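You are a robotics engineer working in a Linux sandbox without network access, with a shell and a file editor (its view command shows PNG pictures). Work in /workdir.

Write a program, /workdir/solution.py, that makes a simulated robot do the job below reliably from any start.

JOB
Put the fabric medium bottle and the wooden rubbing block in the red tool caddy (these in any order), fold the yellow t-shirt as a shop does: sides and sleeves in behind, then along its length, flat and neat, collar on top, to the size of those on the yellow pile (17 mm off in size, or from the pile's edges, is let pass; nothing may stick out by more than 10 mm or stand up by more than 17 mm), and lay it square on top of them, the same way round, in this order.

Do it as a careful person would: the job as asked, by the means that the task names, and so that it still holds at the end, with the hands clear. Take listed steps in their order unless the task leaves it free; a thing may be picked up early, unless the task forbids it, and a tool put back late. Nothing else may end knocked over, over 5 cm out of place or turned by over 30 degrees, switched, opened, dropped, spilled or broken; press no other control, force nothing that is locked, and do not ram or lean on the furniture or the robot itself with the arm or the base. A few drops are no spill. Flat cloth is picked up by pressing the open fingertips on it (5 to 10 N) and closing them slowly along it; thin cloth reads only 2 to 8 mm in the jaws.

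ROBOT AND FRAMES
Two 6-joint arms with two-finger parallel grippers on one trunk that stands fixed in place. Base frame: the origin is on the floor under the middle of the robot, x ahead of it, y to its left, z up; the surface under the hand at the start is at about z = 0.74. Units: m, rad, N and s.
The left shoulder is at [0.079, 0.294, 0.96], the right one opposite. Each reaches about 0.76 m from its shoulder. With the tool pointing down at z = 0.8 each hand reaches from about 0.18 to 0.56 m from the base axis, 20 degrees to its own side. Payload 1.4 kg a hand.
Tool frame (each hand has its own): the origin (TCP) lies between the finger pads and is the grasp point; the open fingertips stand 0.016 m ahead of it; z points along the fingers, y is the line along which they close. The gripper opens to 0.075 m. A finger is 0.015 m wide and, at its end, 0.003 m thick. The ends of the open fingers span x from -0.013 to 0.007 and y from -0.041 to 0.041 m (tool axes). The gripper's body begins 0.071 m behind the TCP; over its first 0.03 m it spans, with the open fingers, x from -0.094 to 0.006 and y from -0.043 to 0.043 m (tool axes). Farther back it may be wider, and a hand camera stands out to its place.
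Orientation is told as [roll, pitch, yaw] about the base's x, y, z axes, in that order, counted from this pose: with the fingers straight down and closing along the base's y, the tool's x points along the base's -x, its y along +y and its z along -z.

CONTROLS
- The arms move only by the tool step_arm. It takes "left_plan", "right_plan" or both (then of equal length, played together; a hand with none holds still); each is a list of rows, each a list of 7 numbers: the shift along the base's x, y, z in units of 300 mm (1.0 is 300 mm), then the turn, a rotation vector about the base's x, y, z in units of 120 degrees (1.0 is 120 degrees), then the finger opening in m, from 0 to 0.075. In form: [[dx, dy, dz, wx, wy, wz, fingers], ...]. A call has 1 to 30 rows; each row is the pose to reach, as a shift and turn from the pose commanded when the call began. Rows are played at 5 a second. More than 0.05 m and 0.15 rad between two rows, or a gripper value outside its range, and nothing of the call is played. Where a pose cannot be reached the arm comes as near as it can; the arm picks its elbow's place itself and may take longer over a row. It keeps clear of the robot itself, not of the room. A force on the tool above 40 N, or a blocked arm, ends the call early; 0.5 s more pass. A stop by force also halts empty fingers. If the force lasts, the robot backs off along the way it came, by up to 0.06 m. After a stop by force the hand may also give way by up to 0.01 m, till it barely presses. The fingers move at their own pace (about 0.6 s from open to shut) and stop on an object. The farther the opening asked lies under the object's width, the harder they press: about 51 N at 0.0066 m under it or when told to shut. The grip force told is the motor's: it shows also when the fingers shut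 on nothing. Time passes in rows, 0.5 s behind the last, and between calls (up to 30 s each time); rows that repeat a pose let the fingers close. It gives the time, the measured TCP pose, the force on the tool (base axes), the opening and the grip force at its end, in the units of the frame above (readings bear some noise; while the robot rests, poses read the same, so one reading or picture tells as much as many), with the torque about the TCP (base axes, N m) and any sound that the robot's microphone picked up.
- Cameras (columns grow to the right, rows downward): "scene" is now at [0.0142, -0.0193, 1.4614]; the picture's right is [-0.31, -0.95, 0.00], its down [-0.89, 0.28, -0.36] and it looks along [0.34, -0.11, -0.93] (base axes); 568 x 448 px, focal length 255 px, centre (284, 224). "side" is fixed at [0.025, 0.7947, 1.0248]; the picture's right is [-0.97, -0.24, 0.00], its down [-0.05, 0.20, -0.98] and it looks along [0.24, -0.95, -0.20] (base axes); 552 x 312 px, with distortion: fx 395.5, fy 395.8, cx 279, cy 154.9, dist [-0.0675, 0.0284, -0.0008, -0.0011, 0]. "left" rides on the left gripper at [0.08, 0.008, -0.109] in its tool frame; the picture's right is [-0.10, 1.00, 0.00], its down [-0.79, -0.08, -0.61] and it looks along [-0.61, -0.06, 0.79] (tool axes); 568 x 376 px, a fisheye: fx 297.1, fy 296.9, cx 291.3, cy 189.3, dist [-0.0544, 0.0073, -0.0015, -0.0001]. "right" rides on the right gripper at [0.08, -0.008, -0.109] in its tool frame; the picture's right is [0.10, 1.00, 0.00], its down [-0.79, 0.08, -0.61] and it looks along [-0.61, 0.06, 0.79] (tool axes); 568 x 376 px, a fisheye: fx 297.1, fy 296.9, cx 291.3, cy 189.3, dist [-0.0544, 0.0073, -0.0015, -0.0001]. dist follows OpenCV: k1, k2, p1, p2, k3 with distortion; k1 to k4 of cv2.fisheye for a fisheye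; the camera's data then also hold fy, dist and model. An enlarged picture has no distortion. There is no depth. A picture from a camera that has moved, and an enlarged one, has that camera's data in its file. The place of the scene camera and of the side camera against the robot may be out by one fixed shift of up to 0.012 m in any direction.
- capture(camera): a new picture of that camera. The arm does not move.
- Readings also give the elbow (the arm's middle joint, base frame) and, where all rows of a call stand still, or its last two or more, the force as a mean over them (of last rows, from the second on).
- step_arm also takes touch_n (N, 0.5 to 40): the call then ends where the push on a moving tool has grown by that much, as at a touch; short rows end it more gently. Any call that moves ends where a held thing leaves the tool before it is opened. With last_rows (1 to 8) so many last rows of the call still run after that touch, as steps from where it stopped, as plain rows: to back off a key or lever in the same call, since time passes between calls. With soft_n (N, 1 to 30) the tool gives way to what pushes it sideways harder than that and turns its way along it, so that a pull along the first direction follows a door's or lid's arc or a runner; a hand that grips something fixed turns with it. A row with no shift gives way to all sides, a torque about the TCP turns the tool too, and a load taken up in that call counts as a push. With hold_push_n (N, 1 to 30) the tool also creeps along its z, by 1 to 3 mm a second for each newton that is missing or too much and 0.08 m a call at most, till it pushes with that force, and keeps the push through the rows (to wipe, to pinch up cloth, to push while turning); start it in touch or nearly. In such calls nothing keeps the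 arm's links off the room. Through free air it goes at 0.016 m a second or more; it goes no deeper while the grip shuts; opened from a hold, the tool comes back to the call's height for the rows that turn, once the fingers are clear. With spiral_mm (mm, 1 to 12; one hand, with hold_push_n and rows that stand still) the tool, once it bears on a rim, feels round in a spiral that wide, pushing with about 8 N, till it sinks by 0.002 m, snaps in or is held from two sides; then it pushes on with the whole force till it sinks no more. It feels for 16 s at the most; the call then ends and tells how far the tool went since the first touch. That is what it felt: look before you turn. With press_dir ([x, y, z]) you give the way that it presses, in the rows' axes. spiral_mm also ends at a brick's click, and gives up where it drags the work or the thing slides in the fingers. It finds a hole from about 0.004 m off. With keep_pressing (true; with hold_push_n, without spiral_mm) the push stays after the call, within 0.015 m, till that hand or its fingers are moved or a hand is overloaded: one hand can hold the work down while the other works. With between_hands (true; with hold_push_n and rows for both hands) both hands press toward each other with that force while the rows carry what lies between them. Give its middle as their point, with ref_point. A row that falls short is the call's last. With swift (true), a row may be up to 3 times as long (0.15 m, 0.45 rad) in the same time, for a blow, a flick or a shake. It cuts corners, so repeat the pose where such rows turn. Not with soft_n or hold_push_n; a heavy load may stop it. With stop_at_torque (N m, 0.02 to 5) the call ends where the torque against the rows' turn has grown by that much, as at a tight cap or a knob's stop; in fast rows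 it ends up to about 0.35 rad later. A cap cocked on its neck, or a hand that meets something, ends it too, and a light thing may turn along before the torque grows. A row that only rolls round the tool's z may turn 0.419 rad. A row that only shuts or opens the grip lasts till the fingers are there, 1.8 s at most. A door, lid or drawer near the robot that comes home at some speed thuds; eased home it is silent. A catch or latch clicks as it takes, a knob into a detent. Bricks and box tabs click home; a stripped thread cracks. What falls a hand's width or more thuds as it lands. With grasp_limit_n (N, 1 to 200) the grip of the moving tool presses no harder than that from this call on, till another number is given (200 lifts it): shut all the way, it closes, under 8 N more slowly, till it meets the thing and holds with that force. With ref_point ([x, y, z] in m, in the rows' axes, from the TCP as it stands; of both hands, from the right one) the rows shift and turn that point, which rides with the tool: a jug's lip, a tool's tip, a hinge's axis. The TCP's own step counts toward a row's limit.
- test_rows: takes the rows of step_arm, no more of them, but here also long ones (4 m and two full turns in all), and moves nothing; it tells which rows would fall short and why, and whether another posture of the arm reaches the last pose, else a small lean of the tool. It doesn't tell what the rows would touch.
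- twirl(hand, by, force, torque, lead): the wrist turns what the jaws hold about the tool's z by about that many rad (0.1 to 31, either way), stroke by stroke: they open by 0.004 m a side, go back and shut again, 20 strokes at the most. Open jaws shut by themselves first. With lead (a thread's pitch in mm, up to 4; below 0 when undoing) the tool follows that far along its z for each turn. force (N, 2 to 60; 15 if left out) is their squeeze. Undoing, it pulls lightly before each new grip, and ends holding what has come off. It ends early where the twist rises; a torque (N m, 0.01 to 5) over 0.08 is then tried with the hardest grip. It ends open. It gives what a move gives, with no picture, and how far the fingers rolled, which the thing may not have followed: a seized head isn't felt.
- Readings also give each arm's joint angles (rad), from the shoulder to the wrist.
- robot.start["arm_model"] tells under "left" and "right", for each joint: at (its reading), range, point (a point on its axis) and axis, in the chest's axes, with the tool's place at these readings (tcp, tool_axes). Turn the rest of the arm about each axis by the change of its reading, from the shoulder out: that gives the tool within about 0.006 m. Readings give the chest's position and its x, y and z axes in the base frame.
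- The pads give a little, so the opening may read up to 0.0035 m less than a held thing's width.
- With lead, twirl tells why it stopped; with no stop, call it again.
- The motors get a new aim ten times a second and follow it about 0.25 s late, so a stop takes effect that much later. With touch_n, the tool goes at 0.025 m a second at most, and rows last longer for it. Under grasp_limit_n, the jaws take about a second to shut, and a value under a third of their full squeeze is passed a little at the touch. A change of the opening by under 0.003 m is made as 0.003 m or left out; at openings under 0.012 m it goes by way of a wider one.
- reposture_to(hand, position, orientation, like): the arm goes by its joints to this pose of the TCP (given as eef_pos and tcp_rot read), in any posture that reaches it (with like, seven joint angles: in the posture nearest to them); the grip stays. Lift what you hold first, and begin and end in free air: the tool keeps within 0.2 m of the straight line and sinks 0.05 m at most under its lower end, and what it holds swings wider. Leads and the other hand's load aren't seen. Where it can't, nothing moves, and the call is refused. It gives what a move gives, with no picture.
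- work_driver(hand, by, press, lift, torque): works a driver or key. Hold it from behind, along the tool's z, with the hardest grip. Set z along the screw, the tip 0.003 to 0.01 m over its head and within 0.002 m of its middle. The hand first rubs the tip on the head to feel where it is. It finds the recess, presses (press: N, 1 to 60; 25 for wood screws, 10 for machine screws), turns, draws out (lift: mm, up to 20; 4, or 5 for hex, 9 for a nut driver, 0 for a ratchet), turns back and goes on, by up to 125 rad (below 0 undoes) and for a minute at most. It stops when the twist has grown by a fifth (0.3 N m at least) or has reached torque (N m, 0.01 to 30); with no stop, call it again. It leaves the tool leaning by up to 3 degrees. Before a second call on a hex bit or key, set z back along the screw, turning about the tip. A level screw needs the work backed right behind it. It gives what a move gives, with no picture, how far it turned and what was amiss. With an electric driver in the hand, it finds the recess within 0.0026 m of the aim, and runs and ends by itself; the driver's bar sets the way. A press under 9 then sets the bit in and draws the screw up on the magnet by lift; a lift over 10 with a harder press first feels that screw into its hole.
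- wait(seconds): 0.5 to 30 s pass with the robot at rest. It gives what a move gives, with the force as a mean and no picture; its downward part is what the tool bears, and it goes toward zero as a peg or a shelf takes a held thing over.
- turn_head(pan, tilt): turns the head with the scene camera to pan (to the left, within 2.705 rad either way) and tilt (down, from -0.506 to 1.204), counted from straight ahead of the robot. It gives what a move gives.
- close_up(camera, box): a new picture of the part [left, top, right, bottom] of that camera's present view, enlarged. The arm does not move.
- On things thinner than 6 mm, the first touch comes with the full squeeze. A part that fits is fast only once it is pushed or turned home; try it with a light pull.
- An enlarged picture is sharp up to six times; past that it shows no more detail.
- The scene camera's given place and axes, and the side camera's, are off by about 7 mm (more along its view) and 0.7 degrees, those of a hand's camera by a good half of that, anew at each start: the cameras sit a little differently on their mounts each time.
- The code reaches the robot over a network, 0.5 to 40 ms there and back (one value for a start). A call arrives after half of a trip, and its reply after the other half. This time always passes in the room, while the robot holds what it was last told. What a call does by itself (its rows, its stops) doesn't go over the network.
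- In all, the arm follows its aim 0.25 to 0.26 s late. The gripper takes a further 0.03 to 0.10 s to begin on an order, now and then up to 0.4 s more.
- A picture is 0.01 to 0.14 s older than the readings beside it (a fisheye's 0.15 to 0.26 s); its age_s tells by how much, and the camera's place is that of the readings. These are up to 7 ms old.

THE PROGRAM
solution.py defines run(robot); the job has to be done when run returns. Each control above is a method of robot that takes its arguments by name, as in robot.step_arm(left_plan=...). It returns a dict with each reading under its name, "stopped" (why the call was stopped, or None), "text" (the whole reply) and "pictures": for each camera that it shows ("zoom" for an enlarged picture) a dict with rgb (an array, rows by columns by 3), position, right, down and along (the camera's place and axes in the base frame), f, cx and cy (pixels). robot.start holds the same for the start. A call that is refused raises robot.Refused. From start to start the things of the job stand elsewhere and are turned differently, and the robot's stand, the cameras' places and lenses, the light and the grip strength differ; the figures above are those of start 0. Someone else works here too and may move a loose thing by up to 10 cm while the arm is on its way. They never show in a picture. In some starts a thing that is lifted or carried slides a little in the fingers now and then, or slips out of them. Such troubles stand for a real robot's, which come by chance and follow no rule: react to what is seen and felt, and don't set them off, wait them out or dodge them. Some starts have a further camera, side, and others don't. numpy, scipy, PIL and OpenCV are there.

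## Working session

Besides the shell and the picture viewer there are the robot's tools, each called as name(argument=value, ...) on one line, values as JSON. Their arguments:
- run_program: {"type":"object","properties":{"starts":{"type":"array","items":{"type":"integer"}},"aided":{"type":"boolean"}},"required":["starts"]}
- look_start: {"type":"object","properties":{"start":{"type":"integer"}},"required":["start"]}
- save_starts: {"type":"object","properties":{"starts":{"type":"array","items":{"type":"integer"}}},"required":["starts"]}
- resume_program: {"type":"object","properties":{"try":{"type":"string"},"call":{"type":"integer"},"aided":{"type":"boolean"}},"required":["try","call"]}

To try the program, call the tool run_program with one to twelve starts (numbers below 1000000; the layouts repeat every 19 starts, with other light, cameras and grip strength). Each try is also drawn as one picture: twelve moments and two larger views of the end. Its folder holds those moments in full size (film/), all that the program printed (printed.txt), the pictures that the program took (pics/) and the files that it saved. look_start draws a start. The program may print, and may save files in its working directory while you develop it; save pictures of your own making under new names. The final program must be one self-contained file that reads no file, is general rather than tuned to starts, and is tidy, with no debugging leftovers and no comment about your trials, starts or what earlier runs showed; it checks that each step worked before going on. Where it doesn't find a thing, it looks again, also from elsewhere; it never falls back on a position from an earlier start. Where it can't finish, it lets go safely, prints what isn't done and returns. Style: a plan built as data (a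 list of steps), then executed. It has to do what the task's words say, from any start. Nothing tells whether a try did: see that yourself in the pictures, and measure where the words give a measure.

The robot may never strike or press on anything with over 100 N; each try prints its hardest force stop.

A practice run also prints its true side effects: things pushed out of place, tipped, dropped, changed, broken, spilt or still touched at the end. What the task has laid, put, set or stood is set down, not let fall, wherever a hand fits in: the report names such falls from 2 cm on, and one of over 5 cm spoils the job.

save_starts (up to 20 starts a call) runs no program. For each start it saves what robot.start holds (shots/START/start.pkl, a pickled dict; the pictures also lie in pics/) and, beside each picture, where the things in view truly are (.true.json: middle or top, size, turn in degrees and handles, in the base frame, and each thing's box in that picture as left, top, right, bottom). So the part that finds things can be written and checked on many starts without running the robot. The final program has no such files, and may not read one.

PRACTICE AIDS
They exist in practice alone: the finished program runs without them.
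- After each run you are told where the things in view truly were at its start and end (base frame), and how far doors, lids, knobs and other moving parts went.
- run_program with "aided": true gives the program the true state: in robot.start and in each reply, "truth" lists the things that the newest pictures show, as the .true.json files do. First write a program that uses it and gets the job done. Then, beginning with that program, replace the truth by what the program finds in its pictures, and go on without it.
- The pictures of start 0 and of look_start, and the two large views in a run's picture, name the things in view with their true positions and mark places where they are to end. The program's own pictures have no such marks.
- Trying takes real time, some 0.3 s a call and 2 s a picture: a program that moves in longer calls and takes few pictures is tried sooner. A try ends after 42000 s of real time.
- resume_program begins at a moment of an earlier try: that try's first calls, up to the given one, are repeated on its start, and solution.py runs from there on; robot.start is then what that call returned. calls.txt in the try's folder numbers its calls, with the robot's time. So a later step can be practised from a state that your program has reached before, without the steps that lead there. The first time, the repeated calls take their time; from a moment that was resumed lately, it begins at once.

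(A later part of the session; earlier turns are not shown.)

```bash
cd /workdir; wc -l src/*.py; cat src/a_head.py src/b_view.py
```

```text
  104 src/a_head.py
  200 src/b_view.py
  112 src/c_find.py
  284 src/d_arms.py
  293 src/e_job.py
  480 src/f_fold.py
   47 src/g_run.py
 1520 total
"""Put the bottle and the block in the caddy, fold the t-shirt and lay it on the pile.

The shirt lies face up, so each fold is made by pinching its line at both ends, lifting it until
the part to be hidden hangs free, and laying the line down over that part. The last fold needs
both hands over the pile, so the pile is drawn in for it and slid back to its place afterwards.

Points are in the base frame, in metres; angles are in degrees.
"""
import copy
import itertools
from dataclasses import dataclass, replace

import cv2
import numpy as np
from scipy import ndimage
from scipy.spatial import cKDTree
from scipy.spatial.transform import Rotation

HANDS = ("left", "right")
SIDES = {"left": 1, "right": -1}
UP = np.array([0.0, 0.0, 1.0])
LEVEL = np.diag([1.0, 1.0, 0.0])
CORNERS = np.array([(0.5, 0.5), (0.5, -0.5), (-0.5, -0.5), (-0.5, 0.5)])

TABLE_Z = 0.74
CLOTH_Z = 0.743
PILE_Z = 0.78
TABLE_AREA = (0.15, 0.90, -0.85, 0.45)


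class Trouble(Exception):
    """A step did not work and cannot be put right."""


# ---------------------------------------------------------------- geometry

def unit(angle):
    return np.array([np.cos(np.radians(angle)), np.sin(np.radians(angle))])


def heading(vector):
    return float(np.degrees(np.arctan2(vector[1], vector[0])))


def raised(points, z):
    """Plane points at height z."""
    points = np.asarray(points, float)[..., :2]
    return np.concatenate([points, np.full(points.shape[:-1] + (1,), z)], -1)


def box_round(points, margin):
    """(least x, greatest x, least y, greatest y) round some points."""
    points = np.atleast_2d(points)[:, :2]
    low, high = points.min(0) - margin, points.max(0) + margin
    return low[0], high[0], low[1], high[1]


def grid_over(box, cell):
    return np.stack(np.meshgrid(np.arange(box[0], box[1], cell), np.arange(box[2], box[3], cell), indexing="ij"), -1)


def normed(vectors):
    return vectors / (np.linalg.norm(vectors, axis=-1, keepdims=True) + 1e-12)


def trace(corners, z, step=0.002):
    """An outline along some corners, with the cloth on its left: rows of x, y, z and the way into the cloth."""
    corners = np.asarray(corners)
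    points = np.vstack([np.linspace(a, b, 1 + int(np.linalg.norm(b - a) / step), endpoint=False)
                        for a, b in zip(corners, corners[1:])])
    return np.hstack([raised(points, z), normed(np.gradient(points, axis=0))[:, ::-1] * [-1, 1]])


@dataclass(frozen=True)
class Frame:
    """A place on the table with a direction: u runs along it, v to the left of it."""
    origin: np.ndarray
    angle: float

    @property
    def axes(self):
        return np.array([unit(self.angle), unit(self.angle + 90)])

    def at(self, uv):
        return self.origin + np.asarray(uv, float) @ self.axes

    def local(self, points):
        return (np.asarray(points, float)[..., :2] - self.origin) @ self.axes.T

    def shifted(self, uv):
        return Frame(self.at(uv), self.angle)

    def place(self, outline):
        """An outline given in this frame, in the base frame."""
        return np.column_stack([self.at(outline[:, :2]), outline[:, 2], outline[:, 3:] @ self.axes])


def rectangle(points):
    """The least rectangle round some points: its frame (u along the longer side), length and width."""
    centre, size, angle = cv2.minAreaRect((points * 1000).astype(np.float32))
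    if size[0] < size[1]:
        size, angle = size[::-1], angle + 90
    return Frame(np.array(centre) / 1000, (angle + 90) % 180 - 90), size[0] / 1000, size[1] / 1000


# ---------------------------------------------------------------- pictures

# Each colour is a test on log(red / green) and log(green / blue), balanced on the green table top.
TABLE_COLOUR = (-0.28, 0.28)
COLOURS = {
    "table": lambda red, yellow: (red < -0.11) & (yellow > 0.08) & (yellow < 0.55),
    "cool": lambda red, yellow: (red < -0.08) & (yellow < 0.55),
    "cloth": lambda red, yellow: (red > -0.1) & (yellow > 0.54) & (yellow - red > 0.42),
    "orange": lambda red, yellow: (red > 0.3) & (yellow > 0.45),
    "print": lambda red, yellow: (red < 0.12) & (yellow < 0.28),
    "caddy": lambda red, yellow: (red > 0.55) & (yellow > -0.05) & (yellow < 0.55),
    "cap": lambda red, yellow: (red > 0.22) & (yellow < -0.04),
    "wood": lambda red, yellow: (red > 0.04) & (red < 0.55) & (yellow > 0.24) & (yellow < 0.66) & (abs(yellow - red - 0.26) < 0.26),
}


def down_to(rise, rays):
    """How far some rays have gone in the plane when they have risen by so much."""
    return rays[..., :2] * rise / np.minimum(rays[..., 2:], -1e-3)


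class View:
    """A picture with its camera."""

    def __init__(self, picture):
        self.position = np.array(picture["position"], float)
        self.axes = np.array([picture[name] for name in ("right", "down", "along")], float)
        self.focal = np.array([picture["f"], picture.get("fy", picture["f"])], float)
        self.centre = np.array([picture["cx"], picture["cy"]], float)
        self.fisheye = picture["dist"] if picture.get("model") == "fisheye" else None
        logs = np.log(cv2.GaussianBlur(np.asarray(picture["rgb"], np.float32), (0, 0), 0.9) + 4)
        self.light = logs.mean(2)
        self.redness = logs[..., 0] - logs[..., 1]
        self.yellowness = logs[..., 1] - logs[..., 2]
        table = self.colour("table")
        if table.mean() > 0.02:
            self.redness += TABLE_COLOUR[0] - np.median(self.redness[table])
            self.yellowness += TABLE_COLOUR[1] - np.median(self.yellowness[table])
        overexposed = logs[..., 0] > np.log(252)
        self.redness[overexposed] = np.maximum(self.redness[overexposed], 0.1)

    def moved(self, motion, about):
        """The same picture, its camera shifted by motion[:3] and turned about a point by motion[3:]."""
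        turn = Rotation.from_rotvec(motion[3:]).as_matrix()
        view = copy.copy(self)
        view.position = about + turn @ (self.position - about) + motion[:3]
        view.axes = self.axes @ turn.T
        return view

    def _lens(self, angle):
        return angle * (1 + sum(k * angle ** (2 * i + 2) for i, k in enumerate(self.fisheye)))

    def project(self, points):
        seen = (np.asarray(points, float) - self.position) @ self.axes.T
        if self.fisheye is None:
            return self.centre + self.focal * seen[..., :2] / np.maximum(seen[..., 2:], 1e-4)
        radius = np.linalg.norm(seen[..., :2], axis=-1, keepdims=True) + 1e-12
        angle = np.minimum(np.arctan2(radius, seen[..., 2:]), 1.6)
        return self.centre + self.focal * seen[..., :2] / radius * self._lens(angle)

    def rays(self, pixels):
        """The directions in which some pixels look."""
        rays = (pixels - self.centre) / self.focal
        if self.fisheye is None:
            return raised(rays, 1.0) @ self.axes
        radius = np.linalg.norm(rays, axis=-1, keepdims=True) + 1e-12
        angles = np.linspace(0, 1.6, 400)
        angle = np.interp(radius, self._lens(angles), angles)
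        return np.concatenate([rays / radius * np.sin(angle), np.cos(angle)], -1) @ self.axes

    def ground(self, pixels, z):
        """Where the rays of some pixels meet the level z."""
        return self.position[:2] + down_to(z - self.position[2], self.rays(pixels))

    def sample(self, image, points):
        """What an image of this view holds at some points in space."""
        columns, rows = self.project(points).astype(int).T
        return image.take(np.ravel_multi_index((rows, columns), image.shape, mode="clip"))

    def colour(self, name):
        """The pixels of one of the COLOURS."""
        return COLOURS[name](self.redness, self.yellowness) & (self.light > np.log(24))

    def laid(self, image, grid, z):
        """An image of this view, laid out on a grid of plane points at height z."""
        pixels = (self.project(raised(grid, z)) - 0.5).astype(np.float32)
        return cv2.remap(image.astype(np.float32), pixels[..., 0], pixels[..., 1], cv2.INTER_LINEAR)

    def patches(self, mask, box, heights, least_area, cell=0.001):
        """Connected sets of plane points that show on the mask at all the heights, the largest first."""
        grid = grid_over(box, cell)
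        hit = np.all([self.laid(mask, grid, z) > 0.5 for z in heights], 0)
        hit = ndimage.binary_opening(ndimage.binary_fill_holes(hit), iterations=2)
        labels, _ = ndimage.label(hit)
        areas = np.bincount(labels.ravel())[1:] * cell ** 2
        return [grid[labels == k + 1] for k in np.argsort(-areas) if areas[k] >= least_area]

    def cloth_edges(self):
        """Where the yellow cloth meets the green table or the blue print: rows of a pixel and the way into the cloth."""
        yellow = ndimage.binary_erosion(self.colour("cloth") & (self.light > np.log(45)), iterations=2)
        if not yellow.any():
            return np.zeros((0, 4))
        warmth = self.redness + self.yellowness
        level = warmth - np.median(warmth[yellow]) + 0.5
        cool = ndimage.binary_erosion(self.colour("cool"))
        near = ndimage.maximum_filter(yellow, 13) & ndimage.maximum_filter(cool, 33)
        inward = normed(np.stack(np.gradient(cv2.GaussianBlur(level, (0, 0), 1.5))[::-1], -1))
        here, found = level[:-1, :-1], []
        for step, there in (((1, 0), level[:-1, 1:]), ((0, 1), level[1:, :-1])):
            rows, columns = np.nonzero((here * there < 0) & near[:-1, :-1])
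            part = here[rows, columns] / (here[rows, columns] - there[rows, columns])
            found.append(np.hstack([np.stack([columns, rows], -1) + 0.5 + np.outer(part, step), inward[rows, columns]]))
        return np.concatenate(found)

    def outline(self, edges, z):
        """Edges of the picture as an outline at height z."""
        points = self.ground(edges[:, :2], z)
        along = self.ground(edges[:, :2] + edges[:, :1:-1] * [-1, 1], z) - points
        return np.hstack([raised(points, z), normed(along)[:, ::-1] * [-1, 1]])

    def fingertip(self, guess, reach=36):
        """The pixel at the top of the dark finger that stands up near a guess."""
        left, top = (guess - reach).astype(int)
        light = np.exp(self.light[top:top + 3 * reach, left:left + 2 * reach])
        dark = np.percentile(light, 6)
        labels, _ = ndimage.label(light < dark + 0.45 * (np.percentile(light[:reach // 2], 25) - dark))
        rows, columns = np.nonzero(labels == np.bincount(labels[-1], minlength=2)[1:].argmax() + 1)
        return np.array([left + columns[rows < rows.min() + 3].mean(), top + rows.min()]) + 0.5 if len(rows) else guess


def camera_shift(view, fingertips):
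    """How far a hand's camera sits from its given place, to judge by its two fingertips; None if they are unclear."""
    expected = view.project(fingertips)
    misses = (np.array([view.fingertip(pixel) for pixel in expected]) - expected).ravel()
    slopes = np.stack([(view.project(fingertips - nudge) - expected).ravel() / 0.001 for nudge in np.eye(3) * 0.001], 1)
    shift = np.linalg.solve(slopes.T @ slopes + np.eye(3) / 0.005 ** 2, slopes.T @ misses)
    return shift if np.abs(misses - slopes @ shift).max() < 2 and np.linalg.norm(shift) < 0.025 else None


@dataclass(frozen=True)
class Fit:
    """A motion of a camera that lays an outline on the edges that it shows; `knowledge` is the inverse of its covariance."""
    motion: np.ndarray
    knowledge: np.ndarray
    matched: int
    cost: float


def rough_motions(view, edges, outline, about, doubt):
    """Of many likely motions of a camera, the few that bring most edge pixels near an outline."""
    spread = np.sqrt(np.diag(doubt))
    if spread.max() < 0.019:
        return []
    motions = np.random.default_rng(0).uniform(-3, 3, (1500, 6)) * np.where(spread > 0.019, spread, 0)
    turns = Rotation.from_rotvec(motions[:, 3:]).as_matrix()
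    places = (about + turns @ (view.position - about) + motions[:, :3])[:, None]
    rises, edges = outline[:, 2].mean() - places[..., 2:], edges[::1 + len(edges) // 150]
    runs = down_to(rises, view.rays(edges[:, :2]) @ turns.transpose(0, 2, 1))
    inward = np.broadcast_to(view.outline(edges, CLOTH_Z)[:, 3:], runs.shape)
    gaps, _ = cKDTree(outline[:, [0, 1, 3, 4]] * [1, 1, 0.01, 0.01]).query(
        np.dstack([places[..., :2] + runs, 0.01 * inward]), distance_upper_bound=0.06)
    angles = gaps / np.hypot(np.linalg.norm(runs, axis=2), rises[..., 0])
    costs = np.minimum(angles / 0.05, 1).mean(1) + 0.004 * np.square(motions / spread).sum(1)
    return motions[costs.argsort()[:4]]


def refined(motion, view, edges, outline, about, doubt, noise):
    """The best fit near a given motion."""
    prior, onward = np.linalg.inv(doubt), raised(outline[:, :2:-1] * [0.001, -0.001], 0.0)
    for slack in (14, 10, 7, 7, 5, 5, 3.5, 3.5, 2.5, 2.5):
        now = view.moved(motion, about)
        pixels = now.project(outline[:, :3])
        normals = normed(now.project(outline[:, :3] + onward) - pixels)[:, ::-1] * [1, -1]
        gaps, nearest = cKDTree(np.hstack([pixels, 10 * normals])).query(edges * [1, 1, 10, 10])
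        points, pixels, normals = outline[nearest, :3], pixels[nearest], normals[nearest]
        misses = ((edges[:, :2] - pixels) * normals).sum(1)
        gaps = np.maximum(abs(misses), gaps - 4)
        slopes = np.stack([((view.moved(motion + nudge, about).project(points) - pixels) * normals).sum(1) / 1e-4
                           for nudge in np.eye(6) * 1e-4], 1)
        weights = (noise * np.hypot(1, 0.0027 * slopes[:, 2]) * (1 + (gaps / slack) ** 2)) ** -2
        knowledge = slopes.T @ (slopes * weights[:, None])
        motion = motion + np.linalg.solve(knowledge + prior, slopes.T @ (weights * misses) - prior @ motion)
    return Fit(motion, knowledge, 2 * int((gaps < 2.5).sum()), np.minimum(gaps / 5, 1).sum() + 2 * motion @ prior @ motion)


def register(view, outline, about, doubt, noise=3.0):
    """The best fit of an outline. doubt is the covariance of the camera's motion, noise that of an edge, in pixels."""
    edges = view.cloth_edges()[::2]
    if len(edges) < 20:
        return Fit(np.zeros(6), np.zeros((6, 6)), 0, np.inf)
    return min((refined(start, view, edges, outline, about, doubt, noise)
                for start in (np.zeros(6), *rough_motions(view, edges, outline, about, doubt))), key=lambda fit: fit.cost)


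def chart(view, box, z):
    """The cloth edges that a view shows inside a box, as an outline at height z."""
    outline = view.outline(view.cloth_edges(), z)
    outline = outline[(outline[:, :2] > box[::2]).all(1) & (outline[:, :2] < box[1::2]).all(1)]
    return outline[np.unique(np.round(outline[:, :2] / 0.0015), axis=0, return_index=True)[1]]
```

```bash
cd /workdir; cat src/c_find.py
```

```text
# ---------------------------------------------------------------- finding things

# The left half of the flat shirt: u from the hem to the collar, v from the middle line.
HALF_SHIRT = np.array([(0, 0), (0, 0.1665), (0.2605, 0.1665), (0.2463, 0.2037), (0.336, 0.26), (0.345, 0.255),
                       (0.398, 0.1645), (0.4263, 0.0943), (0.4364, 0.0683), (0.4496, 0.0544),
                       (0.438, 0.035), (0.434, 0)])
SHIRT_OUTLINE = trace(np.vstack([HALF_SHIRT * [1, -1], HALF_SHIRT[-2::-1]]), CLOTH_Z)
SHIRT_LENGTH, SHIRT_MIDDLE, PRINT_ON_SHIRT = 0.45, np.array([0.227, 0.0]), np.array([0.276, 0.017])
PRINT_FROM_COLLAR = PRINT_ON_SHIRT - (SHIRT_LENGTH, 0)

# A shirt of the pile, from its middle: its four sides and the oval of its print.
FOLDED_LENGTH, FOLDED_WIDTH = 0.227, 0.184
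PRINT_ON_PILE, PRINT_RADII = np.array([-0.057, 0.017]), np.array([0.0355, 0.057])
CIRCLE = unit(np.arange(0, 360, 2)).T
# What the cameras see of the pile against the table: its right side and its collar; and its print.
PILE_RIM = [(-0.09, -0.087), (-0.07, -0.09), (-0.01, -0.094), (0.087, -0.091), (0.0914, -0.085), (0.099, -0.058),
            (0.109, -0.044), (0.102, -0.025), (0.0974, 0.002), (0.102, 0.035), (0.1095, 0.053), (0.103, 0.06)]
PILE_OUTLINE = np.vstack([trace(PILE_RIM, PILE_Z - 0.009), trace(PRINT_ON_PILE + CIRCLE[::-1] * PRINT_RADII, PILE_Z - 0.002, 1)])
# The seam round the front of the neck, from the point between the collar's tips.
NECK_SEAM = 0.061 * unit(np.arange(104, 257, 2)).T - (0.0075, 0)

CADDY_SIZE, CADDY_HEIGHT = np.array([0.19, 0.13]), 0.04


def cloth_patches(view, box, heights, least_area, cell=0.001):
    cloth = view.colour("cloth") | view.colour("orange")
    if not cloth.any():
        return []
    lit = view.light > np.percentile(view.light[cloth], 75) - 1.0
    return view.patches(ndimage.binary_closing(cloth & lit, iterations=2), box, heights, least_area, cell)


def guess_shirt(view):
    """A rough frame for the flat shirt: the origin in the middle of the hem, u toward the collar."""
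    patches = cloth_patches(view, TABLE_AREA, [CLOTH_Z], 0.12, cell=0.003)
    if not patches:
        return None
    edges = cKDTree(chart(view, box_round(patches[0], 0.02), CLOTH_Z)[:, :2])
    frames = [Frame(patches[0].mean(0), angle).shifted(-SHIRT_MIDDLE) for angle in range(-180, 180, 4)]
    return min(frames, key=lambda frame: np.minimum(edges.query(frame.at(SHIRT_OUTLINE[::4, :2]))[0], 0.03).mean())


def fit_outline(view, guess, outline, tilt=1e-4, least=200):
    """The frame in which an outline lies on the cloth, and the error in the camera's height and tilt that it shows."""
    fit = register(view, guess.place(outline), view.position, np.diag([0.03, 0.03, tilt, tilt, tilt, 0.1]) ** 2)
    if fit.matched < least:
        return None
    turn, foot = -np.degrees(fit.motion[5]), view.position[:2]
    frame = Frame(Frame(foot, turn).at(guess.origin - foot - fit.motion[:2]), guess.angle + turn)
    return frame, fit.motion * [0, 0, 1, 1, 1, 0]


def find_prints(view, box, z):
    """The frames of the blue ovals on the shirts' chests: u toward the collar, the long axis along v."""
    on_cloth = ndimage.binary_fill_holes(view.colour("cloth") | view.colour("orange"))
    for oval in view.patches(ndimage.binary_closing(view.colour("print") & on_cloth, iterations=2), box, [z], 0.004):
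        spreads, axes = np.linalg.eigh(np.cov(oval.T))
        if 2 * np.sqrt(spreads[1]) < 1.3 * PRINT_RADII[1]:
            yield Frame(oval.mean(0), (heading(axes[:, 0]) + 90) % 180 - 90)


def find_collar(view, guess, z):
    """The point between the collar's tips, which lie on the table near the origin of a frame."""
    patches = cloth_patches(view, box_round(guess.origin, 0.13), [z], 0.002)
    if not patches:
        raise Trouble("the collar is not in view")
    points = np.vstack(patches)
    for _ in range(2):
        u, v = guess.local(points).T
        tips = [points[np.where((abs(side * v - 0.055) < 0.028) & (u < 0.07), u, -1).argmax()] for side in (1, -1)]
        guess = Frame(np.mean(tips, 0), guess.angle)
    return guess.origin


def find_neck(view, guess, z, reach=0.05):
    """The same point, found by the seam round the neck, which may be half hidden and lie over other cloth."""
    grid = guess.at(grid_over(box_round([0, 0], reach + 0.08), 0.001))
    light = cv2.GaussianBlur(view.laid(view.light, grid, z), (0, 0), 0.7)
    cloth = ndimage.binary_erosion(view.laid(view.colour("cloth"), grid, z) > 0.5, iterations=4)
    seams = np.minimum(cv2.morphologyEx(light, cv2.MORPH_BLACKHAT, np.ones((5, 5))), 0.1) * cloth
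    seams = cv2.GaussianBlur(seams, (0, 0), 1.8) - cv2.GaussianBlur(seams, (0, 0), 5)
    votes = np.mean([np.roll(seams, -shift, (0, 1)) for shift in np.round(NECK_SEAM * 1000).astype(int)], 0)[80:-80, 80:-80]
    print("votes", votes.max())  # DEV
    return grid[80:-80, 80:-80].reshape(-1, 2)[votes.argmax()] if votes.max() > 0.005 else None


def find_caddy(view, box):
    for patch in view.patches(ndimage.binary_closing(view.colour("caddy"), iterations=3), box,
                              [TABLE_Z + 0.008, TABLE_Z + CADDY_HEIGHT - 0.002], 0.008, cell=0.002):
        frame, *size = rectangle(patch)
        if np.abs(size - CADDY_SIZE).max() < 0.028:
            return frame
    return None


def find_bottle(view, box):
    """The frame of the standing bottle, found by its cap, the brightest pink patch."""
    caps = [patch for patch in view.patches(view.colour("cap"), box, [TABLE_Z + 0.094, TABLE_Z + 0.1], 0.00015)
            if rectangle(patch)[1] < 0.04]
    caps.sort(key=lambda patch: view.sample(view.light, raised(patch, TABLE_Z + 0.1)).mean())
    return Frame(caps[-1].mean(0), 0.0) if caps else None


def find_block(view, box):
    """The frame of the block, u along its length."""
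    wood = ndimage.binary_closing(view.colour("wood") & ~view.colour("cloth"), iterations=2)
    for patch in view.patches(wood, box, [TABLE_Z + 0.024, TABLE_Z + 0.034], 0.0015):
        frame, length, width = rectangle(patch)
        if 0.05 < length < 0.09 and 0.028 < width < 0.058:
            return frame
    return None
```

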